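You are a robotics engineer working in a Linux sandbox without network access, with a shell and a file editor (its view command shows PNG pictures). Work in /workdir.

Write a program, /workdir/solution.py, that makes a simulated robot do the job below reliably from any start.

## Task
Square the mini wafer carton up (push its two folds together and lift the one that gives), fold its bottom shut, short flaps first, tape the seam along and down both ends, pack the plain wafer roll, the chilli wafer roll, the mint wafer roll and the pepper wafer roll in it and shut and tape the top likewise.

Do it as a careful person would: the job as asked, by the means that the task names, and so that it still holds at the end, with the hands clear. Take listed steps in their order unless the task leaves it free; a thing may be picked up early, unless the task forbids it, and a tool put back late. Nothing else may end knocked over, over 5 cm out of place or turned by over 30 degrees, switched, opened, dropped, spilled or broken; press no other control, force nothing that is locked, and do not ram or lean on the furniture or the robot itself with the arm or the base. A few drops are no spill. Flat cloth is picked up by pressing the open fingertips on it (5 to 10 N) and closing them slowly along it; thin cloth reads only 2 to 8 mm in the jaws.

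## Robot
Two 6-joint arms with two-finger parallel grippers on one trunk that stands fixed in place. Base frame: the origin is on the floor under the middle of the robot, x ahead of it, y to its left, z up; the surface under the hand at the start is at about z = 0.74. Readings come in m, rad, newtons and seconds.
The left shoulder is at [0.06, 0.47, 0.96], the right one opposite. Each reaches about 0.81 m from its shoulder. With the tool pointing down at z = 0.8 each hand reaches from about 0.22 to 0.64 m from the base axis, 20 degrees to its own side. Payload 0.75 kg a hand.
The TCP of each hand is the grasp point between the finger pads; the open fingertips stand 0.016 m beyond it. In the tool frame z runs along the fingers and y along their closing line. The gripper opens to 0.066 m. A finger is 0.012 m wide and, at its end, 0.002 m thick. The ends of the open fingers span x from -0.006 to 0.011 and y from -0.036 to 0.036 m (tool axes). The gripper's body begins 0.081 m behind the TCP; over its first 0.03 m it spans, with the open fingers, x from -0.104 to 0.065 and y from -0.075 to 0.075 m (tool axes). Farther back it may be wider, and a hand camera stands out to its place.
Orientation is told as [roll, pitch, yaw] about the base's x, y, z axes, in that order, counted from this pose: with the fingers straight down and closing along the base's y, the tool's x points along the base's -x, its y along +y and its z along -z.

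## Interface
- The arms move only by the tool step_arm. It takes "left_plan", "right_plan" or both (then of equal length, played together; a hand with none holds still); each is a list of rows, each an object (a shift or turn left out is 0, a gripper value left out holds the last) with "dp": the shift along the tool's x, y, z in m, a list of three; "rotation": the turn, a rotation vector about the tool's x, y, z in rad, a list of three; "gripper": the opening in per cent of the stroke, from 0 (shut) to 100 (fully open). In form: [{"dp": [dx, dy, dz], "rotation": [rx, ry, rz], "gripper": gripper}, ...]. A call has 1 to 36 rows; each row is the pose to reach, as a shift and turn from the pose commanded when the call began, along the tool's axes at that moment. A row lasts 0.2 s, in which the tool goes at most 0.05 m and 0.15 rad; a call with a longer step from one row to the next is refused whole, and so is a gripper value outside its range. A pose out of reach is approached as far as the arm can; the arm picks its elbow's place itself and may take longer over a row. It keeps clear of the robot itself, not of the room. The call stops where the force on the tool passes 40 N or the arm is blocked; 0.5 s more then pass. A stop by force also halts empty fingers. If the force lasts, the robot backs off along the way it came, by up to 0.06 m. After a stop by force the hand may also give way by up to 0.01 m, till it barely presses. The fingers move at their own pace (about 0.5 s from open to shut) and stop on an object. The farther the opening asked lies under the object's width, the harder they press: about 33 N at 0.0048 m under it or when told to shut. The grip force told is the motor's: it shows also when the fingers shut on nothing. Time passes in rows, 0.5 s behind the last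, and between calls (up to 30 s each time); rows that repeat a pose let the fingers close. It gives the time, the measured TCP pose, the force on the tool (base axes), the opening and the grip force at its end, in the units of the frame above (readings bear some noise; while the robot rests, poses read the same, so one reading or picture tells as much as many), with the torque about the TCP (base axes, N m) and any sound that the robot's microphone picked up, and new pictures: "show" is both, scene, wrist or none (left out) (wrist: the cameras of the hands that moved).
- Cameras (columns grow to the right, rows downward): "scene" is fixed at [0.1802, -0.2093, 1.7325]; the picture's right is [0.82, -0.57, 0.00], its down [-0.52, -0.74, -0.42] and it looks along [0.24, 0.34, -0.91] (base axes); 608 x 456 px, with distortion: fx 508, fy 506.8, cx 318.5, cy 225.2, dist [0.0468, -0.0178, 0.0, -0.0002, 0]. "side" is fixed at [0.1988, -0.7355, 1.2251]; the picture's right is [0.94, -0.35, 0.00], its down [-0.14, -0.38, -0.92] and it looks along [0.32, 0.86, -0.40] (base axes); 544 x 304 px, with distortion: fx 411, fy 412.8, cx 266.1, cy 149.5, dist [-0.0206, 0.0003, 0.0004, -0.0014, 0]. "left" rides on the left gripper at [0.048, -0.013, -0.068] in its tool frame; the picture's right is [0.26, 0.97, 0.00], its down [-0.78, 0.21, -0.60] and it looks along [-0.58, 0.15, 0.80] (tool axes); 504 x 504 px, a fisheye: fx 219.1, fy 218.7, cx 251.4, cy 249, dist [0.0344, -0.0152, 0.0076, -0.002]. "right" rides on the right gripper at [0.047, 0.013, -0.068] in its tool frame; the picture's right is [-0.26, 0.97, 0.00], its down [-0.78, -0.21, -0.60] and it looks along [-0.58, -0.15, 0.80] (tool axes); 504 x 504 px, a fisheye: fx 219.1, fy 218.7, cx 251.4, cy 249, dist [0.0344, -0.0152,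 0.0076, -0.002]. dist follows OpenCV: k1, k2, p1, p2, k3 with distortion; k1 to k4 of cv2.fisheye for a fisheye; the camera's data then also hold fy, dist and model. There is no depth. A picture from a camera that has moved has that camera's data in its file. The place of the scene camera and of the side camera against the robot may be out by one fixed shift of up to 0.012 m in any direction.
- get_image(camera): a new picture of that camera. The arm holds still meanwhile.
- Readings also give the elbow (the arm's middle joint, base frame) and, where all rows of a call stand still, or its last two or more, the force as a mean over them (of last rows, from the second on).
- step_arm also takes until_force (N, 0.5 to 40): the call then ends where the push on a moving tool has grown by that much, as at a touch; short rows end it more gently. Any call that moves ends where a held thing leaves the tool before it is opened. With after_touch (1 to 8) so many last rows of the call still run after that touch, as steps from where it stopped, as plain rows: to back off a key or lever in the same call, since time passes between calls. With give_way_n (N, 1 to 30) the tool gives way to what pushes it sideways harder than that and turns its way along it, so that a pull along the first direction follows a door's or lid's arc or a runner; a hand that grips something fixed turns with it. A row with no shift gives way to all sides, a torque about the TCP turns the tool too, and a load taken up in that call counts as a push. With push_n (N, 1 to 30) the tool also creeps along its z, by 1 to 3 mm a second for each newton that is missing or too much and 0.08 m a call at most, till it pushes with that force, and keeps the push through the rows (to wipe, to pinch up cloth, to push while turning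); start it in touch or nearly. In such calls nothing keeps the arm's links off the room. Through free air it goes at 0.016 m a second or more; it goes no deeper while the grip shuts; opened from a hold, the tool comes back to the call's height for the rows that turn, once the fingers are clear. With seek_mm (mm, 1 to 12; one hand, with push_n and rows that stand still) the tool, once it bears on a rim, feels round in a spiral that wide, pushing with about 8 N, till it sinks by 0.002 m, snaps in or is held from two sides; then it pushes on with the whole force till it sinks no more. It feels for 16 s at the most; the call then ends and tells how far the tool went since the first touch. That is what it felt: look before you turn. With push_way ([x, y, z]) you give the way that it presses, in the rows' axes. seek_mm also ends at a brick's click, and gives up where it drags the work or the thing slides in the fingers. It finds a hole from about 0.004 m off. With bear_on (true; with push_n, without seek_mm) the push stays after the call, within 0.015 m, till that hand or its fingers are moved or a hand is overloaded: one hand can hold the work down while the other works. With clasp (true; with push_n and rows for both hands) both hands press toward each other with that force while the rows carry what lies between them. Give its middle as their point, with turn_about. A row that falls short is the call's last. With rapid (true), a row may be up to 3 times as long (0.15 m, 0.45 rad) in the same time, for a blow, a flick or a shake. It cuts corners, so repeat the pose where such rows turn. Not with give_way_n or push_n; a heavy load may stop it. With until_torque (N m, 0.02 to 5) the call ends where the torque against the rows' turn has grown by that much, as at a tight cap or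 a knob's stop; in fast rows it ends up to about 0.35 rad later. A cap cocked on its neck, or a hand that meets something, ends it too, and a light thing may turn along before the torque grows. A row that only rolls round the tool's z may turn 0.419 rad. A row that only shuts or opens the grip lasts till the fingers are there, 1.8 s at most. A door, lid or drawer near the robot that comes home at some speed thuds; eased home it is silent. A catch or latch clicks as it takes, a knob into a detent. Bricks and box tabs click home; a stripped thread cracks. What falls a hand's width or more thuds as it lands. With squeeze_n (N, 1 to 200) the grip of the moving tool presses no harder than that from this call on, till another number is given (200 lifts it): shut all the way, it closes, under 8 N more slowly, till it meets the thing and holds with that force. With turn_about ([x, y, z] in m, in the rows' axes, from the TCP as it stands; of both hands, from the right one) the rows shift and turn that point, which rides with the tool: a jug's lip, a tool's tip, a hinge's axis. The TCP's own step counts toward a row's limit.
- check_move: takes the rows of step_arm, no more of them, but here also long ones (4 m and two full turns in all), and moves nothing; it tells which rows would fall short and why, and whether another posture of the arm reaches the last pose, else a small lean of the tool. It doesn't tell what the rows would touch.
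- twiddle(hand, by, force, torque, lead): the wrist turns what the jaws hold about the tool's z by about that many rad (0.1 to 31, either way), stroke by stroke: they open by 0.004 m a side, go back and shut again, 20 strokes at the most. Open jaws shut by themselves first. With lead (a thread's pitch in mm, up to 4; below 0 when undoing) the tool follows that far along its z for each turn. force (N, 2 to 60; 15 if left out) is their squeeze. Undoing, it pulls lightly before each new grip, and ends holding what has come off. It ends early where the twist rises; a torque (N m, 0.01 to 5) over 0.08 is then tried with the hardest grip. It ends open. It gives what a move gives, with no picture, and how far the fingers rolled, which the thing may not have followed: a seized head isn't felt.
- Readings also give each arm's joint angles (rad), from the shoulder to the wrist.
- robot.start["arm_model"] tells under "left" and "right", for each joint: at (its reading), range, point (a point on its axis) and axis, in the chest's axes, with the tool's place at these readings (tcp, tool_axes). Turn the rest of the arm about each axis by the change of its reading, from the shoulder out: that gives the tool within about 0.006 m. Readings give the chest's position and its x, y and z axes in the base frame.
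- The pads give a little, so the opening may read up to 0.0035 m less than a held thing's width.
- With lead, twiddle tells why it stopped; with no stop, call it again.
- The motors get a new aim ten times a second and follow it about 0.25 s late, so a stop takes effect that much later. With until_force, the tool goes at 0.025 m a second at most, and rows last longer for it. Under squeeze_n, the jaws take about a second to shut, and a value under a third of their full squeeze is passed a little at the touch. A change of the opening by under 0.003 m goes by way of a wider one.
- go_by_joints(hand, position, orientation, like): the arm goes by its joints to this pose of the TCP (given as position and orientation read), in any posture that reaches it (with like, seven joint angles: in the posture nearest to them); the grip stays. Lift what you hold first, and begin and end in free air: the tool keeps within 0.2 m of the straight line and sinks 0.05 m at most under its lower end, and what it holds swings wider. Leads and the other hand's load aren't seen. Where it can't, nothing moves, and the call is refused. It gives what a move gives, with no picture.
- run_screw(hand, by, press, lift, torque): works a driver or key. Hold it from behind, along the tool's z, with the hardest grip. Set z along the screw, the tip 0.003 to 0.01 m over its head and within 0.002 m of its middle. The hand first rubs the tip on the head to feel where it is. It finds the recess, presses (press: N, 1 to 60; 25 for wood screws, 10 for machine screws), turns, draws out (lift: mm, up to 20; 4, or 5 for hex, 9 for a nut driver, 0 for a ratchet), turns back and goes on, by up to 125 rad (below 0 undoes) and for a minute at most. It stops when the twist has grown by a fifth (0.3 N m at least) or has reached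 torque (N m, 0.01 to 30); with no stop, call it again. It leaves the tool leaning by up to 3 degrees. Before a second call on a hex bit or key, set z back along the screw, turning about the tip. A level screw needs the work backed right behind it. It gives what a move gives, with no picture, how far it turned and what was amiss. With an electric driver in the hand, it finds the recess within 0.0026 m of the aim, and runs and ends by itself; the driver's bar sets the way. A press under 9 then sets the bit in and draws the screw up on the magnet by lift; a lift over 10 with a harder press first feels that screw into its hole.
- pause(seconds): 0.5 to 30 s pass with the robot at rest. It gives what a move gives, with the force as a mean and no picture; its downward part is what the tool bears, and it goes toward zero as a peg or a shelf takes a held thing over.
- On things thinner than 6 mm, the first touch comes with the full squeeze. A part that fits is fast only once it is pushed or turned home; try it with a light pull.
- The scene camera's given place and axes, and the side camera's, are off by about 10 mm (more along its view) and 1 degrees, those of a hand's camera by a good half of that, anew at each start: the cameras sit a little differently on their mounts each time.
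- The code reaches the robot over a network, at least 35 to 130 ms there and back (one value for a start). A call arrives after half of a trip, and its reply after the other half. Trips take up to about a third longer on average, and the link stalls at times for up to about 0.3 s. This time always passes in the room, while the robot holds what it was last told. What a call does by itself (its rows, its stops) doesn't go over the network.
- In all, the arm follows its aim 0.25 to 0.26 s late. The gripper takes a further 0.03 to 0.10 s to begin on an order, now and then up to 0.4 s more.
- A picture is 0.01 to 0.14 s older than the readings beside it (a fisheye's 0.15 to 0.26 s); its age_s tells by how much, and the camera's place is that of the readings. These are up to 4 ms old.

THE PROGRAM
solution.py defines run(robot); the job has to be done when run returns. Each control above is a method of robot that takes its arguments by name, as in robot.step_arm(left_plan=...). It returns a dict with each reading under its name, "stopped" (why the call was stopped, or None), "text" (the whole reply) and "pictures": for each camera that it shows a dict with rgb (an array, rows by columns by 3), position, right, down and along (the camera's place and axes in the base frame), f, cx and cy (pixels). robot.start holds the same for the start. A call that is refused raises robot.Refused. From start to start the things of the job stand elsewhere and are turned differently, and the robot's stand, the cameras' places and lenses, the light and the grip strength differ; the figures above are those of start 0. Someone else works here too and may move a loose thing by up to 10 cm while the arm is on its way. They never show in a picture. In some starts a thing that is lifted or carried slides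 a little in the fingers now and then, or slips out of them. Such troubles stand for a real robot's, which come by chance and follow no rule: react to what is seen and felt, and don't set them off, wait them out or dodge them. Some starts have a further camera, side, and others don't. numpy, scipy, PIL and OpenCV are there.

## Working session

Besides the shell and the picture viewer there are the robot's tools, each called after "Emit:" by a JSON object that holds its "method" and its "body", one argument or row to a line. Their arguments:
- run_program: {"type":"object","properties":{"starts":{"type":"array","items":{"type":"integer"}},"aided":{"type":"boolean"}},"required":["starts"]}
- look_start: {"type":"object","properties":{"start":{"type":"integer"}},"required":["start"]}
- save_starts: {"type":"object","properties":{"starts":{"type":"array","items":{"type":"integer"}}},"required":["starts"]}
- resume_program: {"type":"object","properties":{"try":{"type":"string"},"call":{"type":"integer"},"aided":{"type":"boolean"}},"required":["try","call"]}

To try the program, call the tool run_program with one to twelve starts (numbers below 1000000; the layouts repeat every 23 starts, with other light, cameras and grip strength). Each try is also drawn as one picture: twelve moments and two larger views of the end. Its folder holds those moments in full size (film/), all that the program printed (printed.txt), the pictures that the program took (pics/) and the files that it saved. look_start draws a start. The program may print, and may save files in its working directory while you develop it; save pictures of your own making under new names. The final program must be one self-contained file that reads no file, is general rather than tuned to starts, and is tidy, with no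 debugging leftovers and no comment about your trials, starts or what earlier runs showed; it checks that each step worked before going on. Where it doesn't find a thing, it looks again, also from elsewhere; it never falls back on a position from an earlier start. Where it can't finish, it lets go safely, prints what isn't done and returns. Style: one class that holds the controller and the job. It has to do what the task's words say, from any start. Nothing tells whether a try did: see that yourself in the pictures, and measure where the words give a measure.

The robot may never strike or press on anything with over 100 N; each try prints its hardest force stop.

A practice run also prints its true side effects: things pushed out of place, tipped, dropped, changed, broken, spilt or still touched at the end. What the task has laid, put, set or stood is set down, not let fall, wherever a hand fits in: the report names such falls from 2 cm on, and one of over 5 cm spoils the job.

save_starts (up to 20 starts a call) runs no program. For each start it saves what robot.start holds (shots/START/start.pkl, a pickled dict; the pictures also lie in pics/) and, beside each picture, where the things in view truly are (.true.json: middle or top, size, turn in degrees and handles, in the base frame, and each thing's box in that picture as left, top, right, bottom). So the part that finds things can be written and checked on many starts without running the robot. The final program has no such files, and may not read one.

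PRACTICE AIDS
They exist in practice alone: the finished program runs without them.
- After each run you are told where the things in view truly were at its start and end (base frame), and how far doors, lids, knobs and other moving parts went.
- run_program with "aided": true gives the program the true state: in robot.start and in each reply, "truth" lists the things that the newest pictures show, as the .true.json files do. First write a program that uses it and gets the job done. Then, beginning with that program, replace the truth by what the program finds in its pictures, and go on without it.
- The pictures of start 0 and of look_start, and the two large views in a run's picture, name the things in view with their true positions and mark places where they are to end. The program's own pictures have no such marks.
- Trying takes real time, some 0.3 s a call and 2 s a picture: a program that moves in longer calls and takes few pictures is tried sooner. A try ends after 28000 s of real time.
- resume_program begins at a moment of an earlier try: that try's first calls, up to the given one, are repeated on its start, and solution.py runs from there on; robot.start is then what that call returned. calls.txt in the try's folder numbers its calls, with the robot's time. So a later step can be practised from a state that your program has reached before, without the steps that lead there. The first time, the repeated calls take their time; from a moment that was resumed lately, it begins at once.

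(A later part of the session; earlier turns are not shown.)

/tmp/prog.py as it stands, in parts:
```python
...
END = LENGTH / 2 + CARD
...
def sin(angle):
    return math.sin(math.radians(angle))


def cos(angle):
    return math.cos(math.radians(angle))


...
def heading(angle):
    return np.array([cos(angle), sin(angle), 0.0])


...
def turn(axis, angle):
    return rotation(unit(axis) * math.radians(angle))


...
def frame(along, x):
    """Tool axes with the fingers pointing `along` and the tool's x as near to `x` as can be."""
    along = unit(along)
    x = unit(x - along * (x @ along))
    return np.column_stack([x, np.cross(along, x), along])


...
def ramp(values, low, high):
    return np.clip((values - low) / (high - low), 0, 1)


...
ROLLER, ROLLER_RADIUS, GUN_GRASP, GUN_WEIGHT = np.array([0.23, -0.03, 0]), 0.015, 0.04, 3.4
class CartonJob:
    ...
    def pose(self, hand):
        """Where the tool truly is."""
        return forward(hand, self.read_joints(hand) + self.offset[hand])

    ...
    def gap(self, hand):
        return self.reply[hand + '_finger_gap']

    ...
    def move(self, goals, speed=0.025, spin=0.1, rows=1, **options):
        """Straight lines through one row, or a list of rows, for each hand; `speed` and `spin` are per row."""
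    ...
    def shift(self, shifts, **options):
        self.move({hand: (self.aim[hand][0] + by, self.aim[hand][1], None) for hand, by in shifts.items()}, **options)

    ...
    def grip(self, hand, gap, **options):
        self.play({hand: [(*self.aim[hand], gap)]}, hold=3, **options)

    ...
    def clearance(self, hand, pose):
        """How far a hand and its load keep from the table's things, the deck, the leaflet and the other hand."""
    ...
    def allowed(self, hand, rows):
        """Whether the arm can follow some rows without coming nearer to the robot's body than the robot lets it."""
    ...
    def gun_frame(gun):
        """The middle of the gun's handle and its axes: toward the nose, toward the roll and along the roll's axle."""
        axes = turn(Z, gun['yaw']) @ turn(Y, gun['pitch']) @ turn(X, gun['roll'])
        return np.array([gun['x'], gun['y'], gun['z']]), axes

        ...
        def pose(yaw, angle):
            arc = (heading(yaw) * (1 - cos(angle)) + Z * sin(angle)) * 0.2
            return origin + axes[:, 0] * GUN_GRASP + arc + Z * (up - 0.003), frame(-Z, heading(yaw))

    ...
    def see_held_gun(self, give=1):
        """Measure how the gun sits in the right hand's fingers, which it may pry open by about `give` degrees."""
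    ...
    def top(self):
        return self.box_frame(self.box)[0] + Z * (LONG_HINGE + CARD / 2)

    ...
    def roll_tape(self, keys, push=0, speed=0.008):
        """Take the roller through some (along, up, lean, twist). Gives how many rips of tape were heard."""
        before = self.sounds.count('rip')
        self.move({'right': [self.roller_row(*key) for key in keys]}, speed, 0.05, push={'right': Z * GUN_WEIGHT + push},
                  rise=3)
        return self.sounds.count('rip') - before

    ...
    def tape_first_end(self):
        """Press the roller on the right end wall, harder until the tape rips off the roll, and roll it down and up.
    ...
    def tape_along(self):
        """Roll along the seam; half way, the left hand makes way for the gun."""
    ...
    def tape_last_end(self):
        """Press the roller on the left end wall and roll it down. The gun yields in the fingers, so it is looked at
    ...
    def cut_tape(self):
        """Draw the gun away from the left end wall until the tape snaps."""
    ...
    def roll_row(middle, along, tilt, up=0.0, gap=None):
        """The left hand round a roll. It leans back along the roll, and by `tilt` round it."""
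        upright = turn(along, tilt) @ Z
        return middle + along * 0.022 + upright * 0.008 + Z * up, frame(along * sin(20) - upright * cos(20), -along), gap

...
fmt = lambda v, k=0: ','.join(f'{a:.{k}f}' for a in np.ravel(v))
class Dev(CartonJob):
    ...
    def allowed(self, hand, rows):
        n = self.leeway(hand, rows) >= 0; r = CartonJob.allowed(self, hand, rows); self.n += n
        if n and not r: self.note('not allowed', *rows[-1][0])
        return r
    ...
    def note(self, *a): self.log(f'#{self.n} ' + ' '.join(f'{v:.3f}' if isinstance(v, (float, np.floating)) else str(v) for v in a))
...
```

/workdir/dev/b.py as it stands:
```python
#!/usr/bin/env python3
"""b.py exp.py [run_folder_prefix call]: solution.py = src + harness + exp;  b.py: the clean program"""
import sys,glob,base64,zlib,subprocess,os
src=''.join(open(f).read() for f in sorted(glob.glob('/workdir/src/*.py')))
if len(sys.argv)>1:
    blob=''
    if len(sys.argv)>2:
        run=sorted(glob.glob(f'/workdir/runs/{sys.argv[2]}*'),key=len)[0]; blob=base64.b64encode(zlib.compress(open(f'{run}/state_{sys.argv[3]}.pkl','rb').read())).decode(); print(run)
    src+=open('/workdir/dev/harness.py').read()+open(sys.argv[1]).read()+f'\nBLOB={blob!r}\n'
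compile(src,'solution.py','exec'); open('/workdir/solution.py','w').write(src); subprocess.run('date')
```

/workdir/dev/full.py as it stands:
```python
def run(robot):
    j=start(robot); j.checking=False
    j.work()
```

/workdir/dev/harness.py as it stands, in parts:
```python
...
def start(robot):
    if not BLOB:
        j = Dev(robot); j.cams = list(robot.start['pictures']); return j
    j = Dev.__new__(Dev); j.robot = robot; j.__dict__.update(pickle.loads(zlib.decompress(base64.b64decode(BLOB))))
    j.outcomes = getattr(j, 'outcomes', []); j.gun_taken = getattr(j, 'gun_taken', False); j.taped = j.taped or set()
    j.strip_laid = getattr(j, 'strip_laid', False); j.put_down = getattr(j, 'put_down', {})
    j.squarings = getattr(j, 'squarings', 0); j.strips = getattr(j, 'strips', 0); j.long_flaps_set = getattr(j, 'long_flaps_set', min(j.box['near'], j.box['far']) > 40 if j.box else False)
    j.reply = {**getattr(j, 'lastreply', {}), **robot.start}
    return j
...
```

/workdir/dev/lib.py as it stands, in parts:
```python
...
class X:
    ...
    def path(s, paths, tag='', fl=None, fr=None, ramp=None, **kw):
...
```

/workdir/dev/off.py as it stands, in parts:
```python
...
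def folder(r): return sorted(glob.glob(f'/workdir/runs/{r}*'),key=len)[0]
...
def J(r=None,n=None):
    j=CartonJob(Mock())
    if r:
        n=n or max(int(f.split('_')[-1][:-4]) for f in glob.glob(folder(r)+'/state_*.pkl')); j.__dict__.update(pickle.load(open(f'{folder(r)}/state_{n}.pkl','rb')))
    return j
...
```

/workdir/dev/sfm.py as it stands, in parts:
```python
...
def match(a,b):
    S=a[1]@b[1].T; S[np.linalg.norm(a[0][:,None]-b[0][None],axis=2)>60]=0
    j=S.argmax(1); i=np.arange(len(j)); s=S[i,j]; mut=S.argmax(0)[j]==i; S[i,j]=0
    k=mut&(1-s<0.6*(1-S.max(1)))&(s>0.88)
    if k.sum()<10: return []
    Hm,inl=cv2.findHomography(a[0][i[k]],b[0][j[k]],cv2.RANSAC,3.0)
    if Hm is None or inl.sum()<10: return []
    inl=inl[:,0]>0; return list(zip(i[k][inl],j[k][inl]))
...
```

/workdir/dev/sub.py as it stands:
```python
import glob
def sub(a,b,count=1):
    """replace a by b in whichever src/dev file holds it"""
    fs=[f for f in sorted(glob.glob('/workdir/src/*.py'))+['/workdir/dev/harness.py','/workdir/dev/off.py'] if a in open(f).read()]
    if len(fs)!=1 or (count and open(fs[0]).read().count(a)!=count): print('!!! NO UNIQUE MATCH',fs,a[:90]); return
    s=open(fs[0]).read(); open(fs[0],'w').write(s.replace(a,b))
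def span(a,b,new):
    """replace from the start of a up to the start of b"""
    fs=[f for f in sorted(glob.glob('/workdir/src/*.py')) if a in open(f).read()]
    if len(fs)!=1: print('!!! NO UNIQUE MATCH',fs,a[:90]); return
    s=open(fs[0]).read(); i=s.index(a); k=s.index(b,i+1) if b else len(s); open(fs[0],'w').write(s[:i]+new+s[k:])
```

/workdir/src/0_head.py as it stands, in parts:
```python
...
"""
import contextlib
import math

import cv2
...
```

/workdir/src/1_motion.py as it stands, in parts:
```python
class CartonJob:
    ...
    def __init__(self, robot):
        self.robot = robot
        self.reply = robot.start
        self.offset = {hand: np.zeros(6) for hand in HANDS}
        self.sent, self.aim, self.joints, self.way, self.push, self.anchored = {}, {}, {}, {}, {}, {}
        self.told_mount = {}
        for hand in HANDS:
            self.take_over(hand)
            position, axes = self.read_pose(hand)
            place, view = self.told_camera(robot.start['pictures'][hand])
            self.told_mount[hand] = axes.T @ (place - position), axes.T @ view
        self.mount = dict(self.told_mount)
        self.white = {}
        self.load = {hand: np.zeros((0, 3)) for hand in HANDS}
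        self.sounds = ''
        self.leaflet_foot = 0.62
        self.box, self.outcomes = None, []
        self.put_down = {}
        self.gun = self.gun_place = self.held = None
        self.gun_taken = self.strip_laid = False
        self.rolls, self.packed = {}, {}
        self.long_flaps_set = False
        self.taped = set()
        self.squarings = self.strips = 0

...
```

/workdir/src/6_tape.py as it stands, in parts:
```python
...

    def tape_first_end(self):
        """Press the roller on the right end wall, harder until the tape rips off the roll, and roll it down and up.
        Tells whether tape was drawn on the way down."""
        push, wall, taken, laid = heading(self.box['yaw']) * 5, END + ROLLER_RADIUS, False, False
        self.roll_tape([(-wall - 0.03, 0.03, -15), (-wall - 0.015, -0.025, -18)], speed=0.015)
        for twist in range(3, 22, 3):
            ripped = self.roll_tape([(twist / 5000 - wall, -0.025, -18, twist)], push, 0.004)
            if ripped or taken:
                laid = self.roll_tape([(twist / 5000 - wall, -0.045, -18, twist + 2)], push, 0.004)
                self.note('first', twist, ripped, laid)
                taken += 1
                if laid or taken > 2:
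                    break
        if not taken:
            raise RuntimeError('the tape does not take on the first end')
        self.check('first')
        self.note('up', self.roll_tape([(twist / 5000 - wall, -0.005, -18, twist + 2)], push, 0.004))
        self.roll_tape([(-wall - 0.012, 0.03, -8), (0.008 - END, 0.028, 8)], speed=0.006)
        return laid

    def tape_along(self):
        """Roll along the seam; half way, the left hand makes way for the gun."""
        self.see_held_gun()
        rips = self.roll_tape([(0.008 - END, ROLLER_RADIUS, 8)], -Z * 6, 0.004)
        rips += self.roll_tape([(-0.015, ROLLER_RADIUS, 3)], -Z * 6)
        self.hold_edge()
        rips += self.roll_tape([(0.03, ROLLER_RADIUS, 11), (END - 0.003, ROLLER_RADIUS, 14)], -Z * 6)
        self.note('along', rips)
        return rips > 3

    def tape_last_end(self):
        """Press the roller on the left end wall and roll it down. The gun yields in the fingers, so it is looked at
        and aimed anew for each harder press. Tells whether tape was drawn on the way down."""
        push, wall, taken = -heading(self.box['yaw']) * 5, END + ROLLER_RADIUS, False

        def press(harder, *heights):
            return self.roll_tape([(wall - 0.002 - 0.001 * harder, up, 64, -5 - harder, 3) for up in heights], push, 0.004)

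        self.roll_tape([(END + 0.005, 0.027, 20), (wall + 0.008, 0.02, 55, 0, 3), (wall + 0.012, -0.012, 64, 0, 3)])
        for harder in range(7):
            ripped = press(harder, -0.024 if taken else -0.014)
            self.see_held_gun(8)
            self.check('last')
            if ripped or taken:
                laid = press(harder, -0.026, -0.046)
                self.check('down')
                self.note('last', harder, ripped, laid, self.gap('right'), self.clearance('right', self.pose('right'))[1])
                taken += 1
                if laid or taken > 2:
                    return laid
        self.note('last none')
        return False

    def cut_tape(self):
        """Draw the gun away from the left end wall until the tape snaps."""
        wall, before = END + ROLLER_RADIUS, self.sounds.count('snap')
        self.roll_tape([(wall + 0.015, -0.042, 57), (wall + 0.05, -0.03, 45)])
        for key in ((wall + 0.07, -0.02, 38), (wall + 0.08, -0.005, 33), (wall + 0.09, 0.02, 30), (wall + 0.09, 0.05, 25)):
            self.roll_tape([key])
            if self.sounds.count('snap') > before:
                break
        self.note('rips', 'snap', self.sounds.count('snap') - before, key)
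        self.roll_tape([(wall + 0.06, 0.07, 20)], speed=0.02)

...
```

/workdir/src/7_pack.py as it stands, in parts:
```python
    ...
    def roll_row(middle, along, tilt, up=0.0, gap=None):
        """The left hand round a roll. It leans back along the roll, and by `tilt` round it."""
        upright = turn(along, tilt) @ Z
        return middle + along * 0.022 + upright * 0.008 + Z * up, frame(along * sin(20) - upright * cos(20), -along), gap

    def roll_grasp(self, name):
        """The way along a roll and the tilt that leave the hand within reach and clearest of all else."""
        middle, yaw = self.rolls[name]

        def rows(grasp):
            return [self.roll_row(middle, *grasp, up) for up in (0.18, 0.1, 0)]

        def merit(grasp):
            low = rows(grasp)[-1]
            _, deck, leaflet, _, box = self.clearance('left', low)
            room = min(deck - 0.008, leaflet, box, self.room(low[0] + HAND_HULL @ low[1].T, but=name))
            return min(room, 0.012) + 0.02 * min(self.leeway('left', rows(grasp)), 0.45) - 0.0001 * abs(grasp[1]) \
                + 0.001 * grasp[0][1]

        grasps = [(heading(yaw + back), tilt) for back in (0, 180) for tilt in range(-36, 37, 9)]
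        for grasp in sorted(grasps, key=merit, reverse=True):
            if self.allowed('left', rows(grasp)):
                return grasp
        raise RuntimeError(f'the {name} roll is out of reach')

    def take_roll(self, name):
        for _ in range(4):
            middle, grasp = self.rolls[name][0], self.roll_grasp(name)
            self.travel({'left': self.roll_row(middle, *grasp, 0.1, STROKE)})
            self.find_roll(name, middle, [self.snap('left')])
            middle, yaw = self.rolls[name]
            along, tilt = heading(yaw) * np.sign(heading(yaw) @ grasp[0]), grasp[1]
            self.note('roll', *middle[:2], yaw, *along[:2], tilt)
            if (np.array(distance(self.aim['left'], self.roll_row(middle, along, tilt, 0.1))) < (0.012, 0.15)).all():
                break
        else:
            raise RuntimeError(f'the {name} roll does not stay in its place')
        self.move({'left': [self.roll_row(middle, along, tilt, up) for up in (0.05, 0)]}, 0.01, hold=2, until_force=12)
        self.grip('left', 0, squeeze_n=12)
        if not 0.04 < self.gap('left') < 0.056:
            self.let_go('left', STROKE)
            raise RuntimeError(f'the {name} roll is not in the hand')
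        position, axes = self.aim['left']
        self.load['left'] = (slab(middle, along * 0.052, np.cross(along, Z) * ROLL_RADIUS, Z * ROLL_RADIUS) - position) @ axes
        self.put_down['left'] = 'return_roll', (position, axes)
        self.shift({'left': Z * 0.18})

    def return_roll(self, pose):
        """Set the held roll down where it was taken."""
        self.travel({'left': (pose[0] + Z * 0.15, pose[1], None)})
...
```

View /tmp/a.png

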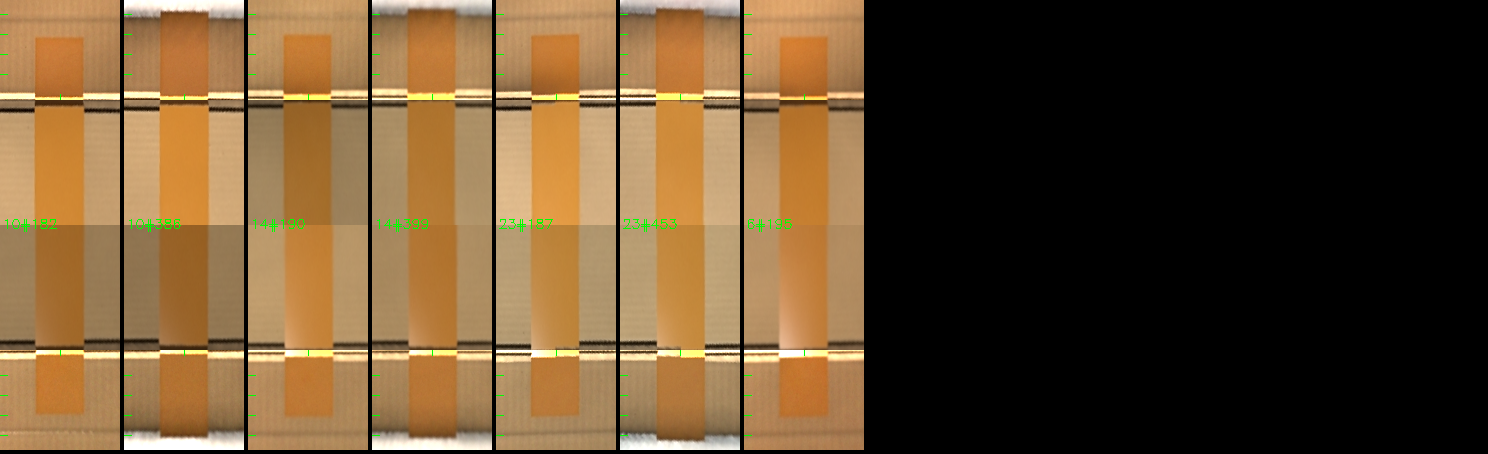

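```bash
cd /workdir; PYTHONPATH=dev python - <<'EOF'
from sub import *
sub('''        """The left hand round a roll. It leans back along the roll, and by `tilt` round it."""
        upright = turn(along, tilt) @ Z
        return middle + along * 0.022 + upright * 0.008 + Z * up, frame(along * sin(20) - upright * cos(20), -along), gap
''','''        """The left hand round a roll. It leans back along the roll, and by `tilt` round it; tilted far, it takes the
        roll less deep, to keep the lower finger off the table."""
        upright = turn(along, tilt) @ Z
        return (middle + along * 0.022 + upright * (0.008 + 0.004 * ramp(abs(tilt), 18, 27)) + Z * up,
                frame(along * sin(20) - upright * cos(20), -along), gap)
''')
sub('''        """The way along a roll and the tilt that leave the hand within reach and clearest of all else."""''',
'''        """The way along a roll and the tilt that leave the hand within reach and clearest of all else. After each
        grasp that has missed, the next best one is taken."""''')
sub('''        grasps = [(heading(yaw + back), tilt) for back in (0, 180) for tilt in range(-36, 37, 9)]
        for grasp in sorted(grasps, key=merit, reverse=True):
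            if self.allowed('left', rows(grasp)):
                return grasp
        raise RuntimeError(f'the {name} roll is out of reach')
''','''        grasps = [(heading(yaw + back), tilt) for back in (0, 180) for tilt in range(-27, 28, 9)]
        usable = (grasp for grasp in sorted(grasps, key=merit, reverse=True) if self.allowed('left', rows(grasp)))
        best = list(itertools.islice(usable, self.misses + 1))
        if not best:
            raise RuntimeError(f'the {name} roll is out of reach')
        return best[self.misses % len(best)]
''')
sub('''        self.move({'left': [self.roll_row(middle, along, tilt, up) for up in (0.05, 0)]}, 0.01, hold=2, until_force=12)
        self.grip('left', 0, squeeze_n=12)
''','''        self.misses += 1
        rows = [self.roll_row(middle, along, tilt, up) for up in (0.05, 0)]
        with contextlib.suppress(RuntimeError):
            self.move({'left': rows}, 0.01, hold=2, until_force=12)
        if self.pose('left')[0][2] > rows[-1][0][2] + 0.006:
            raise RuntimeError(f'the hand does not get down round the {name} roll')
        self.grip('left', 0, squeeze_n=12)
''')
sub('''        self.shift({'left': Z * 0.18})

''','''        self.shift({'left': Z * 0.18})
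        self.misses = 0

''')
sub("self.squarings = self.strips = 0","self.squarings = self.strips = self.misses = 0")
sub("import contextlib\n","import contextlib\nimport itertools\n")
sub("j.strips = getattr(j, 'strips', 0);","j.strips = getattr(j, 'strips', 0); j.misses = getattr(j, 'misses', 0);")
span("    def tape_first_end(self):","    def tape_along(self):",'''    def tape_first_end(self):
        """Press the roller on the right end wall, harder until the tape rips off the roll, and roll it down and up.
        Tells whether tape was drawn on the way down."""
        push, wall, passes = heading(self.box['yaw']) * 5, END + ROLLER_RADIUS, []

        def press(twist, up):
            return self.roll_tape([(twist / 5000 - wall, up, -18, twist)], push, 0.004)

        self.roll_tape([(-wall - 0.03, 0.03, -15), (-wall - 0.015, -0.025, -18)], speed=0.015)
        for twist in range(3, 22, 3):
            if press(twist, -0.025) or passes:
                passes.append(press(twist + 2, -0.045))
                if passes[-1] or len(passes) > 3:
                    break
        self.note('first', twist, passes)
        if not passes:
            raise RuntimeError('the tape does not take on the first end')
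        self.note('up', press(twist + 2, -0.005))
        self.roll_tape([(-wall - 0.012, 0.03, -8), (0.008 - END, 0.028, 8)], speed=0.006)
        return any(passes)

''')
span("    def tape_last_end(self):","    def cut_tape(self):",'''    def tape_last_end(self):
        """Press the roller on the left end wall and roll it down. The gun yields in the fingers, so it is looked at
        and aimed anew for each harder press. Tells whether tape was drawn on the way down."""
        push, wall, passes = -heading(self.box['yaw']) * 5, END + ROLLER_RADIUS, []

        def press(harder, *heights):
            return self.roll_tape([(wall - 0.002 - 0.001 * harder, up, 64, -5 - harder, 3) for up in heights], push, 0.004)

        self.roll_tape([(END + 0.005, 0.027, 20), (wall + 0.008, 0.02, 55, 0, 3), (wall + 0.012, -0.012, 64, 0, 3)])
        for harder in range(9):
            ripped = press(harder, -0.024 if passes else -0.014)
            self.see_held_gun(8)
            if ripped or passes:
                passes.append(press(harder, -0.026, -0.046))
                if passes[-1] or len(passes) > 2:
                    break
        self.note('last', harder, passes, self.gap('right'), self.clearance('right', self.pose('right'))[1])
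        return any(passes)

''')
EOF
python dev/b.py dev/full.py
```

```text
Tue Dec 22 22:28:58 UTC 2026
```

Emit:
{"method": "run_program", "body": {
  "starts": [6,46,28,3,24],
  "aided": true
}}

```text
start 6: the program ran to its end; ended at 1283 s after 592 calls; force stops 0; side effects: none; picture: runs/106_start6/film.png
truly, at the start (base frame, m): mini wafer carton middle [0.478, 0.049, 0.742], turned -107.0 degrees; plain wafer roll middle [0.341, 0.245, 0.765], turned -95.0 degrees; mini wafer carton inside top [0.445, 0.059, 0.816], turned -107.0 degrees; chilli wafer roll middle [0.451, 0.276, 0.765], turned -87.0 degrees; mint wafer roll middle [0.522, 0.27, 0.765], turned -89.0 degrees; pepper wafer roll middle [0.626, 0.236, 0.765], turned -108.0 degrees; mini wafer carton back bottom flap middle [0.361, -0.066, 0.751], turned to 0.0 degrees (shut 90.0, open 0.0); mini wafer carton back wall middle [0.435, -0.089, 0.751], turned to 178.0 degrees (shut 90.0, open 0.0); mini wafer carton front bottom flap middle [0.404, 0.072, 0.742], turned to 0.0 degrees (shut 90.0, open 0.0); mini wafer carton left bottom flap middle [0.422, 0.116, 0.748], turned to 0.0 degrees (shut 90.0, open 0.0); mini wafer carton back top flap middle [0.509, -0.112, 0.751], turned to 0.0 degrees (shut 90.0, open 0.0); mini wafer carton left wall middle [0.492, 0.095, 0.748], turned to 2.0 degrees (shut 90.0, open 0.0); mini wafer carton front top flap middle [0.552, 0.026, 0.742], turned to 0.0 degrees (shut 90.0, open 0.0); mini wafer carton left top flap middle [0.563, 0.073, 0.748], turned to 0.0 degrees (shut 90.0, open 0.0); red tape gun middle [0.484, -0.376, 0.769], turned 10.0 degrees
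truly, at the end (base frame, m): mini wafer carton middle [0.454, -0.035, 0.782], turned -88.0 degrees; plain wafer roll middle [0.378, 0.056, 0.772], turned -178.0 degrees; mini wafer carton inside top [0.379, -0.037, 0.748], turned -88.0 degrees; chilli wafer roll middle [0.388, -0.132, 0.772], turned -178.0 degrees; mint wafer roll middle [0.38, -0.008, 0.769], turned -176.0 degrees; pepper wafer roll middle [0.382, -0.071, 0.769], turned -174.0 degrees; red tape gun middle [0.503, -0.396, 0.769], turned -3.0 degrees; mini wafer carton right wall middle [0.383, -0.16, 0.782], turned to 89.1 degrees (shut 90.0, open 0.0); mini wafer carton right top flap middle [0.381, -0.123, 0.819], turned to 89.9 degrees (shut 90.0, open 0.0); mini wafer carton left wall middle [0.376, 0.084, 0.782], turned to 89.1 degrees (shut 90.0, open 0.0); mini wafer carton left top flap middle [0.377, 0.047, 0.819], turned to 89.9 degrees (shut 90.0, open 0.0); mini wafer carton back top flap middle [0.342, -0.04, 0.823], turned to 90.0 degrees (shut 90.0, open 0.0)
truly, parts that move: mini wafer carton back bottom flap turns from 90 (shut) to 0 (open) degrees: 0 at the start, 0 to 90.3 on the way, 90 at the end; mini wafer carton back wall turns from 90 (shut) to 0 (open) degrees: 178 at the start, 45 to 178 on the way, 90.9 at the end; mini wafer carton front bottom flap turns from 90 (shut) to 0 (open) degrees: 0 at the start, 0 to 90.3 on the way, 90 at the end; mini wafer carton left bottom flap turns from 90 (shut) to 0 (open) degrees: 0 at the start, 0 to 107.1 on the way, 89.7 at the end; mini wafer carton back top flap turns from 90 (shut) to 0 (open) degrees: 0 at the start, -2.7 to 90.3 on the way, 90 at the end; mini wafer carton left wall turns from 90 (shut) to 0 (open) degrees: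 2 at the start, 2 to 135 on the way, 89.1 at the end; mini wafer carton front top flap turns from 90 (shut) to 0 (open) degrees: 0 at the start, -2.2 to 90.3 on the way, 90.3 at the end; mini wafer carton left top flap turns from 90 (shut) to 0 (open) degrees: 0 at the start, 0 to 106.9 on the way, 89.9 at the end
The carton is packed and taped.

start 46: the program ran to its end; ended at 985 s after 463 calls; force stops 0; side effects: none; picture: runs/106_start46/film.png
truly, at the start (base frame, m): mini wafer carton middle [0.469, 0.064, 0.742], turned -104.0 degrees; plain wafer roll middle [0.23, 0.271, 0.765], turned -89.0 degrees; mini wafer carton inside top [0.435, 0.072, 0.816], turned -104.0 degrees; chilli wafer roll middle [0.305, 0.28, 0.765], turned -93.0 degrees; mint wafer roll middle [0.423, 0.352, 0.765], turned -86.0 degrees; pepper wafer roll middle [0.518, 0.318, 0.765], turned -118.0 degrees; mini wafer carton back bottom flap middle [0.358, -0.058, 0.751], turned to 0.0 degrees (shut 90.0, open 0.0); mini wafer carton front bottom flap middle [0.393, 0.083, 0.742], turned to 0.0 degrees (shut 90.0, open 0.0); mini wafer carton right bottom flap middle [0.35, -0.105, 0.744], turned to -0.0 degrees (shut 90.0, open 0.0); mini wafer carton left bottom flap middle [0.409, 0.128, 0.748], turned to 0.0 degrees (shut 90.0, open 0.0); mini wafer carton back wall middle [0.433, -0.077, 0.751], turned to 178.0 degrees (shut 90.0, open 0.0); mini wafer carton left wall middle [0.48, 0.11, 0.748], turned to 2.0 degrees (shut 90.0, open 0.0); mini wafer carton back top flap middle [0.508, -0.096, 0.751], turned to 0.0 degrees (shut 90.0, open 0.0); mini wafer carton front top flap middle [0.544, 0.044, 0.742], turned to 0.0 degrees (shut 90.0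, open 0.0); mini wafer carton left top flap middle [0.552, 0.092, 0.748], turned to 0.0 degrees (shut 90.0, open 0.0); red tape gun middle [0.384, -0.326, 0.769], turned 10.0 degrees
truly, at the end (base frame, m): mini wafer carton middle [0.458, -0.036, 0.782], turned -89.0 degrees; plain wafer roll middle [0.39, 0.057, 0.772], turned 2.0 degrees; mini wafer carton inside top [0.384, -0.037, 0.748], turned -89.0 degrees; chilli wafer roll middle [0.39, -0.128, 0.772], turned 177.0 degrees; mint wafer roll middle [0.383, -0.071, 0.769], turned 177.0 degrees; pepper wafer roll middle [0.387, -0.006, 0.769], turned -179.0 degrees; red tape gun middle [0.394, -0.33, 0.769], turned 11.0 degrees; mini wafer carton right wall middle [0.385, -0.16, 0.782], turned to 88.7 degrees (shut 90.0, open 0.0); mini wafer carton right top flap middle [0.384, -0.123, 0.819], turned to 89.9 degrees (shut 90.0, open 0.0); mini wafer carton right bottom flap middle [0.384, -0.123, 0.745], turned to 89.7 degrees (shut 90.0, open 0.0); mini wafer carton left wall middle [0.383, 0.084, 0.782], turned to 88.7 degrees (shut 90.0, open 0.0); mini wafer carton back top flap middle [0.347, -0.04, 0.823], turned to 90.0 degrees (shut 90.0, open 0.0); mini wafer carton left top flap middle [0.384, 0.047, 0.819], turned to 89.9 degrees (shut 90.0, open 0.0)
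truly, parts that move: mini wafer carton back bottom flap turns from 90 (shut) to 0 (open) degrees: 0 at the start, 0 to 90.3 on the way, 90 at the end; mini wafer carton front bottom flap turns from 90 (shut) to 0 (open) degrees: 0 at the start, 0 to 90.3 on the way, 90 at the end; mini wafer carton right bottom flap turns from 90 (shut) to 0 (open) degrees: -0 at the start, -0 to 106.6 on the way, 89.7 at the end; mini wafer carton left bottom flap turns from 90 (shut) to 0 (open) degrees: 0 at the start, 0 to 107 on the way, 89.7 at the end; mini wafer carton back wall turns from 90 (shut) to 0 (open) degrees: 178 at the start, 45 to 178 on the way, 91.3 at the end; mini wafer carton left wall turns from 90 (shut) to 0 (open) degrees: 2 at the start, 2 to 135 on the way, 88.7 at the end; mini wafer carton back top flap turns from 90 (shut) to 0 (open) degrees: 0 at the start, -1.4 to 90.3 on the way, 90 at the end; mini wafer carton front top flap turns from 90 (shut) to 0 (open) degrees: 0 at the start, -0.9 to 90.3 on the way, 90.3 at the end
#215 take_roll |l 223,299,767 e=0,0,0 F=-3,-1,5 g=65/0  STOP stopped in row 12 (left hand): the force on the tool changed by as muc
Trouble while trying to pack the plain roll: the hand does not get down round the plain roll.
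#235 take_roll |l 223,299,767 e=0,0,0 F=-2,-0,4 g=66/0  STOP stopped in row 11 (left hand): the force on the tool changed by as muc
Trouble while trying to pack the plain roll: the hand does not get down round the plain roll.
#411 travel |r 407,-341,975 e=0,0,0 F=-1,-0,0 g=0/23  STOP stopped in row 23 (right hand): the held thing left the tool; the comm
Trouble while trying to tape the top: stopped in row 23 (right hand): the held thing left the tool; the commanded pose is now the measured one.
The carton is packed and taped.

start 28: the program ran to its end; ended at 851 s after 389 calls; force stops 0; side effects: none; picture: runs/106_start28/film.png
truly, at the start (base frame, m): mini wafer carton middle [0.28, 0.056, 0.742], turned -79.0 degrees; plain wafer roll middle [0.25, 0.296, 0.765], turned -82.0 degrees; mini wafer carton inside top [0.246, 0.049, 0.816], turned -79.0 degrees; chilli wafer roll middle [0.336, 0.269, 0.765], turned -85.0 degrees; mint wafer roll middle [0.425, 0.275, 0.765], turned -80.0 degrees; pepper wafer roll middle [0.524, 0.305, 0.765], turned -82.0 degrees; mini wafer carton left wall middle [0.27, 0.102, 0.748], turned to 2.0 degrees (shut 90.0, open 0.0); mini wafer carton front top flap middle [0.356, 0.071, 0.742], turned to 0.0 degrees (shut 90.0, open 0.0); mini wafer carton left top flap middle [0.343, 0.117, 0.748], turned to 0.0 degrees (shut 90.0, open 0.0); mini wafer carton front bottom flap middle [0.204, 0.04, 0.742], turned to 0.0 degrees (shut 90.0, open 0.0); mini wafer carton left bottom flap middle [0.198, 0.088, 0.748], turned to 0.0 degrees (shut 90.0, open 0.0); mini wafer carton back wall middle [0.308, -0.087, 0.751], turned to 178.0 degrees (shut 90.0, open 0.0); mini wafer carton back top flap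 middle [0.385, -0.071, 0.751], turned to 0.0 degrees (shut 90.0, open 0.0); mini wafer carton back bottom flap middle [0.232, -0.102, 0.751], turned to 0.0 degrees (shut 90.0, open 0.0); mini wafer carton right wall middle [0.318, -0.133, 0.744], turned to 2.0 degrees (shut 90.0, open 0.0); mini wafer carton right top flap middle [0.39, -0.119, 0.744], turned to -0.0 degrees (shut 90.0, open 0.0)
truly, at the end (base frame, m): mini wafer carton middle [0.453, -0.031, 0.782], turned -89.0 degrees; plain wafer roll middle [0.375, 0.051, 0.772], turned -171.0 degrees; mini wafer carton inside top [0.378, -0.033, 0.748], turned -89.0 degrees; chilli wafer roll middle [0.389, -0.129, 0.772], turned -177.0 degrees; mint wafer roll middle [0.38, -0.001, 0.769], turned -174.0 degrees; pepper wafer roll middle [0.385, -0.065, 0.769], turned -177.0 degrees; red tape gun middle [0.39, -0.379, 0.769], turned 5.0 degrees; mini wafer carton right wall middle [0.381, -0.156, 0.782], turned to 88.8 degrees (shut 90.0, open 0.0); mini wafer carton right top flap middle [0.38, -0.119, 0.819], turned to 89.9 degrees (shut 90.0, open 0.0); mini wafer carton right bottom flap middle [0.38, -0.119, 0.745], turned to 89.7 degrees (shut 90.0, open 0.0); mini wafer carton left wall middle [0.375, 0.087, 0.782], turned to 88.8 degrees (shut 90.0, open 0.0); mini wafer carton back top flap middle [0.341, -0.037, 0.823], turned to 90.0 degrees (shut 90.0, open 0.0); mini wafer carton left top flap middle [0.377, 0.05, 0.819], turned to 89.9 degrees (shut 90.0, open 0.0)
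truly, parts that move: mini wafer carton left wall turns from 90 (shut) to 0 (open) degrees: 2 at the start, 2 to 135 on the way, 88.8 at the end; mini wafer carton front top flap turns from 90 (shut) to 0 (open) degrees: 0 at the start, -1.1 to 90.3 on the way, 90.3 at the end; mini wafer carton left top flap turns from 90 (shut) to 0 (open) degrees: 0 at the start, 0 to 106.9 on the way, 89.9 at the end; mini wafer carton front bottom flap turns from 90 (shut) to 0 (open) degrees: 0 at the start, -1.5 to 90.3 on the way, 90 at the end; mini wafer carton left bottom flap turns from 90 (shut) to 0 (open) degrees: 0 at the start, 0 to 107.3 on the way, 89.7 at the end; mini wafer carton back wall turns from 90 (shut) to 0 (open) degrees: 178 at the start, 45 to 178 on the way, 91.2 at the end; mini wafer carton back top flap turns from 90 (shut) to 0 (open) degrees: 0 at the start, -2.3 to 90.3 on the way, 90 at the end; mini wafer carton back bottom flap turns from 90 (shut) to 0 (open) degrees: 0 at the start, -1.5 to 90.3 on the way, 90 at the end
The carton is packed and taped.

start 3: the program ran to its end; ended at 837 s after 389 calls; force stops 0; side effects: none; picture: runs/106_start3/film.png
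truly, at the start (base frame, m): mini wafer carton middle [0.481, 0.055, 0.742], turned -95.0 degrees; plain wafer roll middle [0.289, 0.295, 0.765], turned -76.0 degrees; mini wafer carton inside top [0.447, 0.059, 0.816], turned -95.0 degrees; chilli wafer roll middle [0.374, 0.261, 0.765], turned -87.0 degrees; mint wafer roll middle [0.463, 0.295, 0.765], turned -96.0 degrees; pepper wafer roll middle [0.549, 0.288, 0.765], turned -95.0 degrees; mini wafer carton back bottom flap middle [0.391, -0.082, 0.751], turned to 0.0 degrees (shut 90.0, open 0.0); mini wafer carton front bottom flap middle [0.404, 0.062, 0.742], turned to 0.0 degrees (shut 90.0, open 0.0); mini wafer carton left bottom flap middle [0.412, 0.109, 0.748], turned to 0.0 degrees (shut 90.0, open 0.0); mini wafer carton right bottom flap middle [0.391, -0.13, 0.744], turned to -0.0 degrees (shut 90.0, open 0.0); mini wafer carton back wall middle [0.468, -0.089, 0.751], turned to 178.0 degrees (shut 90.0, open 0.0); mini wafer carton left wall middle [0.485, 0.103, 0.748], turned to 2.0 degrees (shut 90.0, open 0.0); mini wafer carton right wall middle [0.464, -0.136, 0.744], turned to 2.0 degrees (shut 90.0, open 0.0); mini wafer carton back top flap middle [0.545, -0.096, 0.751], turned to 0.0 degrees (shut 90.0, open 0.0); mini wafer carton front top flap middle [0.558, 0.049, 0.742], turned to 0.0 degrees (shut 90.0, open 0.0); mini wafer carton left top flap middle [0.559, 0.096, 0.748], turned to 0.0 degrees (shut 90.0, open 0.0)
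truly, at the end (base frame, m): mini wafer carton middle [0.45, -0.033, 0.782], turned -88.0 degrees; plain wafer roll middle [0.374, 0.058, 0.772], turned -177.0 degrees; mini wafer carton inside top [0.376, -0.037, 0.748], turned -88.0 degrees; chilli wafer roll middle [0.389, -0.131, 0.772], turned -177.0 degrees; mint wafer roll middle [0.375, -0.006, 0.769], turned -176.0 degrees; pepper wafer roll middle [0.377, -0.064, 0.769], turned -176.0 degrees; red tape gun middle [0.441, -0.39, 0.769], turned -2.0 degrees; mini wafer carton right wall middle [0.381, -0.159, 0.782], turned to 89.6 degrees (shut 90.0, open 0.0); mini wafer carton right top flap middle [0.379, -0.122, 0.819], turned to 89.9 degrees (shut 90.0, open 0.0); mini wafer carton right bottom flap middle [0.379, -0.122, 0.745], turned to 89.7 degrees (shut 90.0, open 0.0); mini wafer carton left wall middle [0.371, 0.085, 0.782], turned to 89.6 degrees (shut 90.0, open 0.0); mini wafer carton left top flap middle [0.373, 0.048, 0.819], turned to 89.9 degrees (shut 90.0, open 0.0); mini wafer carton back top flap middle [0.339, -0.039, 0.823], turned to 90.0 degrees (shut 90.0, open 0.0)
truly, parts that move: mini wafer carton back bottom flap turns from 90 (shut) to 0 (open) degrees: 0 at the start, 0 to 90.3 on the way, 90 at the end; mini wafer carton front bottom flap turns from 90 (shut) to 0 (open) degrees: 0 at the start, 0 to 90.3 on the way, 90 at the end; mini wafer carton left bottom flap turns from 90 (shut) to 0 (open) degrees: 0 at the start, 0 to 106.9 on the way, 89.7 at the end; mini wafer carton right bottom flap turns from 90 (shut) to 0 (open) degrees: -0 at the start, -0 to 106.1 on the way, 89.7 at the end; mini wafer carton back wall turns from 90 (shut) to 0 (open) degrees: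 178 at the start, 45 to 178 on the way, 90.4 at the end; mini wafer carton left wall turns from 90 (shut) to 0 (open) degrees: 2 at the start, 2 to 135 on the way, 89.6 at the end; mini wafer carton right wall turns from 90 (shut) to 0 (open) degrees: 2 at the start, 2 to 135 on the way, 89.6 at the end; mini wafer carton back top flap turns from 90 (shut) to 0 (open) degrees: 0 at the start, -2.3 to 90.3 on the way, 90 at the end
The carton is packed and taped.

start 24: the program ran to its end; ended at 1008 s after 474 calls; force stops 0; side effects: none; picture: runs/106_start24/film.png
truly, at the start (base frame, m): mini wafer carton middle [0.432, 0.033, 0.742], turned -88.0 degrees; plain wafer roll middle [0.285, 0.288, 0.765], turned -98.0 degrees; mini wafer carton inside top [0.398, 0.031, 0.816], turned -88.0 degrees; chilli wafer roll middle [0.394, 0.282, 0.765], turned -91.0 degrees; mint wafer roll middle [0.472, 0.322, 0.765], turned -102.0 degrees; pepper wafer roll middle [0.559, 0.294, 0.765], turned -103.0 degrees; mini wafer carton front bottom flap middle [0.355, 0.03, 0.742], turned to 0.0 degrees (shut 90.0, open 0.0); mini wafer carton left bottom flap middle [0.357, 0.077, 0.748], turned to 0.0 degrees (shut 90.0, open 0.0); mini wafer carton back bottom flap middle [0.36, -0.115, 0.751], turned to 0.0 degrees (shut 90.0, open 0.0); mini wafer carton left wall middle [0.431, 0.08, 0.748], turned to 2.0 degrees (shut 90.0, open 0.0); mini wafer carton back wall middle [0.438, -0.112, 0.751], turned to 178.0 degrees (shut 90.0, open 0.0); mini wafer carton front top flap middle [0.51, 0.035, 0.742], turned to 0.0 degrees (shut 90.0, open 0.0); mini wafer carton left top flap middle [0.504, 0.083, 0.748], turned to 0.0 degrees (shut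 90.0, open 0.0); mini wafer carton back top flap middle [0.515, -0.109, 0.751], turned to 0.0 degrees (shut 90.0, open 0.0); red tape gun middle [0.434, -0.326, 0.769], turned 10.0 degrees
truly, at the end (base frame, m): mini wafer carton middle [0.456, -0.035, 0.782], turned -89.0 degrees; plain wafer roll middle [0.38, 0.053, 0.772], turned -173.0 degrees; mini wafer carton inside top [0.382, -0.037, 0.748], turned -89.0 degrees; chilli wafer roll middle [0.388, -0.133, 0.772], turned -177.0 degrees; mint wafer roll middle [0.379, -0.004, 0.769], turned -177.0 degrees; pepper wafer roll middle [0.377, -0.07, 0.769], turned -176.0 degrees; red tape gun middle [0.442, -0.327, 0.769], turned 9.0 degrees; mini wafer carton right wall middle [0.384, -0.161, 0.782], turned to 88.5 degrees (shut 90.0, open 0.0); mini wafer carton right top flap middle [0.383, -0.124, 0.819], turned to 89.9 degrees (shut 90.0, open 0.0); mini wafer carton left wall middle [0.379, 0.083, 0.782], turned to 88.5 degrees (shut 90.0, open 0.0); mini wafer carton back top flap middle [0.345, -0.041, 0.823], turned to 90.0 degrees (shut 90.0, open 0.0); mini wafer carton left top flap middle [0.381, 0.046, 0.819], turned to 89.9 degrees (shut 90.0, open 0.0)
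truly, parts that move: mini wafer carton front bottom flap turns from 90 (shut) to 0 (open) degrees: 0 at the start, 0 to 90.3 on the way, 90 at the end; mini wafer carton left bottom flap turns from 90 (shut) to 0 (open) degrees: 0 at the start, 0 to 106.9 on the way, 89.7 at the end; mini wafer carton back bottom flap turns from 90 (shut) to 0 (open) degrees: 0 at the start, 0 to 90.3 on the way, 90 at the end; mini wafer carton left wall turns from 90 (shut) to 0 (open) degrees: 2 at the start, 2 to 135 on the way, 88.5 at the end; mini wafer carton back wall turns from 90 (shut) to 0 (open) degrees: 178 at the start, 45 to 178 on the way, 91.5 at the end; mini wafer carton front top flap turns from 90 (shut) to 0 (open) degrees: 0 at the start, -0.6 to 90.3 on the way, 90.3 at the end; mini wafer carton left top flap turns from 90 (shut) to 0 (open) degrees: 0 at the start, 0 to 106.9 on the way, 89.9 at the end; mini wafer carton back top flap turns from 90 (shut) to 0 (open) degrees: 0 at the start, -2.7 to 90.3 on the way, 90 at the end
Trouble while trying to pack the pepper roll: the pepper roll is not in the hand.
#365 shut_flaps |r 415,-68,838 e=0,0,0 F=2,1,5 g=39/0  STOP stopped in row 14 (right hand): the held thing left the tool; the comm
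Trouble while trying to fold the long top flaps: stopped in row 14 (right hand): the held thing left the tool; the commanded pose is now the measured one.
The carton is packed and taped.
```

```bash
cd /workdir; for r in runs/106_*; do echo $r; grep -E "first|up |along|last|bare|not allowed" $r/notes.txt | grep -v "==" | grep -v "bare \[\[\], \|, \[\]\]" | cut -c1-60 | tr '\n' ';'; echo; done; grep -E "^#[0-9]+ roll " runs/106_start46/notes.txt | head -5; grep -E "^#[0-9]+ roll " runs/106_start24/notes.txt | tail -4; grep take_roll runs/106_start24/moves.txt | tail -5 | cut -c1-100; grep -E "^#[0-9]+ roll " runs/106_start6/notes.txt | tail -2;  grep take_roll runs/106_start6/moves.txt | tail -3 | cut -c1-100
```

```text
runs/106_start24
#185 first 3 [1];#186 up 2;#195 along 6;#199 last 0 [1] 0.022 0.064;#225 bare [[]];#428 first 3 [2];#429 up 2;#438 along 6;#442 last 0 [2] 0.022 0.012;#468 bare [[]];
runs/106_start28
#143 first 3 [1];#144 up 1;#153 along 6;#157 last 0 [2] 0.022 0.063;#182 bare [[]];#344 first 3 [2];#345 up 2;#354 along 6;#358 last 0 [3] 0.022 0.008;#383 bare [[]];
runs/106_start3
#143 first 3 [1];#144 up 2;#153 along 6;#157 last 0 [1] 0.022 0.065;#182 bare [[]];#344 first 3 [2];#345 up 3;#354 along 6;#358 last 0 [3] 0.022 0.005;#383 bare [[]];
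runs/106_start46
#144 first 6 [1];#145 up 1;#154 along 6;#158 last 0 [1] 0.022 0.065;#184 bare [[]];#209 not allowed 0.222 0.294 0.773;#210 not allowed 0.223 0.250 0.773;#211 not allowed 0.220 0.294 0.773;#229 not allowed 0.226 0.294 0.773;#231 not allowed 0.225 0.294 0.773;#249 not allowed 0.226 0.294 0.773;#251 not allowed 0.225 0.294 0.773;#390 first 3 [2];#391 up 3;#400 along 6;#404 last 0 [3] 0.022 0.011;#457 bare [[]];
runs/106_start6
#146 first 12 [1];#147 up 1;#156 along 6;#168 last 4 [1] 0.028 0.069;#193 bare [[[-3.0, 124.0, -48.0]]];#196 bare [[[-3.0, 124.0, -48.0]]];#199 bare [[[-3.0, 124.0, -48.0]]];#232 first 12 [1];#233 up 2;#242 along 7;#256 last 5 [1] 0.027 0.069;#281 bare [[]];#447 first 9 [0, 0, 1];#448 up 0;#457 along 6;#467 last 3 [1] 0.027 0.015;#492 bare [[[4.0, -124.0, -14.0]]];#495 bare [[[4.0, -124.0, -14.0]]];#498 bare [[[4.0, -124.0, -14.0]]];#539 first 9 [2];#540 up 3;#549 along 6;#561 last 4 [1] 0.028 0.006;#586 bare [[]];
#214 roll 0.225 0.272 90.000 0.000 1.000 18
#234 roll 0.225 0.272 90.000 0.000 1.000 18
#255 roll 0.225 0.272 90.000 -0.000 -1.000 -18
#273 roll 0.311 0.281 87.274 0.048 0.999 0
#291 roll 0.418 0.353 94.185 -0.073 0.997 0
#288 roll 0.470 0.323 78.440 0.200 0.980 0
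#313 roll 0.556 0.293 77.471 0.217 0.976 -9
#333 roll 0.525 0.210 72.759 0.296 0.955 -18
#337 roll 0.528 0.219 71.565 0.316 0.949 -9
#314 take_roll |l 561,320,757 e=-2,0,-1 F=1,-0,1 g=66/0 
#315 take_roll |l 558,321,751 e=-5,1,-7 F=-1,1,1 g=0/0 
#338 take_roll |l 537,246,755 e=-1,1,-3 F=1,-0,1 g=66/0 
#339 take_roll |l 536,248,754 e=-2,3,-4 F=-1,0,2 g=49/9 
#340 take_roll |l 539,246,939 e=1,1,1 F=-0,-1,-3 g=49/10 
#344 roll 0.520 0.272 91.245 -0.022 1.000 -9
#369 roll 0.625 0.238 71.565 0.316 0.949 -27
#370 take_roll |l 633,265,761 e=-1,2,-1 F=-7,3,4 g=66/0 
#371 take_roll |l 635,264,760 e=1,1,-2 F=-2,1,2 g=49/10 
#372 take_roll |l 635,264,941 e=0,1,-1 F=-1,0,-3 g=49/10 
```

```bash
cd /workdir; cat > /tmp/q.py <<'EOF'
import sys; sys.path.insert(0,'/workdir/dev')
from off import *
import re
for r in sys.argv[1:]:
    for line in open(folder(r)+'/moves.txt'):
        m=re.match(r'#(\d+) (tape_last_end|tape_first_end|cut_tape)',line)
        if not m: continue
        j=J(r,int(m[1])); j.reply=j.lastreply; p,R=j.pose('right'); o,G=j.gun_frame(j.held); u=heading(j.box['yaw']); B=np.array([u,np.cross(Z,u),Z])
        if m[2]=='cut_tape' and 'rip' not in line: continue
        print(m[1],m[2][5:9],fmt(B@(p+R@(o+G@ROLLER)-j.top())*1000),'Mz %.2f'%(np.array(j.reply['right_moment'])@R[:,2]),line.split(' e=')[1].strip())
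EOF
python /tmp/q.py 106_start6 | awk 'NR<=21 || (NR>42 && NR<=84)'
```

```text
141 firs -156,3,-31 Mz -0.05 1,-2,-6 F=6,2,-3 g=22/17
142 firs -128,0,-27 Mz -0.36 -4,4,-4 F=5,-2,-6 g=22/18
143 firs -122,-1,-24 Mz -0.44 -4,5,-4 F=6,-0,-5 g=23/18
144 firs -116,-2,-20 Mz -0.50 -3,4,-3 F=8,-1,-4 g=24/20
145 firs -113,-5,-17 Mz -0.61 -2,3,-3 F=8,0,-5 g=24/20 heard: rip
146 firs -112,-4,-35 Mz -0.73 -2,1,-2 F=6,-3,-3 g=24/20 heard: rip
147 firs -111,-5,5 Mz -0.74 -1,2,-3 F=5,-3,-6 g=24/20 heard: rip
148 firs -115,1,23 Mz 0.08 1,1,-5 F=4,3,-3 g=22/17
157 last 154,0,-18 Mz 0.25 -1,-0,-2 F=2,-6,-5 g=22/17
158 last 125,5,-11 Mz 0.45 6,-3,-4 F=-4,8,-5 g=23/19
160 last 128,6,-12 Mz 0.66 2,-3,-6 F=-4,10,-5 g=23/20
162 last 128,7,-10 Mz 0.85 -1,-3,-5 F=-6,8,-5 g=25/20
164 last 131,5,-11 Mz 1.14 -3,-1,-4 F=-6,10,-6 g=28/20
166 last 127,6,-8 Mz 1.16 -3,-2,-5 F=-8,8,-6 g=28/20 heard: rip
168 last 127,5,-34 Mz 0.95 -4,-1,-1 F=-7,5,-1 g=28/20 heard: rip
227 firs -154,2,-29 Mz 0.01 0,-1,-5 F=6,2,-3 g=22/18
228 firs -129,-1,-25 Mz -0.37 -3,4,-2 F=9,-1,-3 g=23/18
229 firs -124,-1,-23 Mz -0.45 -3,3,-3 F=8,-1,-4 g=23/20
230 firs -118,-3,-19 Mz -0.58 -3,3,-3 F=10,-0,-3 g=23/20
231 firs -114,-4,-18 Mz -0.73 -2,3,-4 F=7,-1,-4 g=23/20 heard: rip
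232 firs -113,-4,-34 Mz -0.76 -1,-0,-2 F=5,-3,-2 g=24/20 heard: rip
459 last 123,6,-11 Mz 0.45 6,-5,-5 F=-3,8,-6 g=23/20
461 last 126,8,-11 Mz 0.73 3,-4,-4 F=-4,9,-6 g=24/20
463 last 128,7,-9 Mz 0.84 0,-4,-3 F=-6,10,-5 g=26/20
465 last 126,7,-9 Mz 1.04 -2,-4,-5 F=-6,10,-6 g=27/20 heard: rip
467 last 131,4,-35 Mz 1.01 -5,-1,1 F=-7,3,-2 g=27/20 heard: rip
468 ape 189,4,-37 Mz 0.23 -1,-2,-6 F=-1,6,-5 g=23/20 heard: rip
535 firs -155,3,-27 Mz -0.05 -0,-2,-1 F=0,1,-2 g=22/18
536 firs -129,4,-28 Mz -0.41 -4,2,-6 F=8,0,-5 g=23/19
537 firs -122,1,-25 Mz -0.46 -5,4,-5 F=8,-1,-5 g=23/20
538 firs -119,-1,-22 Mz -0.72 -4,3,-4 F=8,-2,-5 g=24/20 heard: rip
539 firs -116,-2,-36 Mz -0.77 -2,2,-1 F=4,-3,-3 g=24/20 heard: rip, snap, rip
540 firs -117,-2,0 Mz -0.62 -2,2,-4 F=4,-2,-7 g=24/20 heard: rip, snap, rip, rip
541 firs -115,2,22 Mz 0.13 0,-1,-6 F=5,4,-4 g=22/18
550 last 153,2,-16 Mz 0.31 -2,-2,-1 F=1,-7,-3 g=22/18
551 last 121,6,-11 Mz 0.41 8,-6,-6 F=-2,7,-6 g=22/19
553 last 126,7,-9 Mz 0.69 3,-4,-2 F=-3,3,-3 g=23/20
555 last 126,7,-9 Mz 0.82 0,-4,-4 F=-5,9,-7 g=25/20
557 last 129,9,-12 Mz 1.24 -4,-4,-6 F=-8,9,-7 g=28/20
559 last 128,7,-8 Mz 1.06 -4,-2,-5 F=-8,8,-7 g=28/20 heard: rip
561 last 125,6,-32 Mz 0.97 -4,-3,-2 F=-7,2,-2 g=28/20 heard: rip
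```

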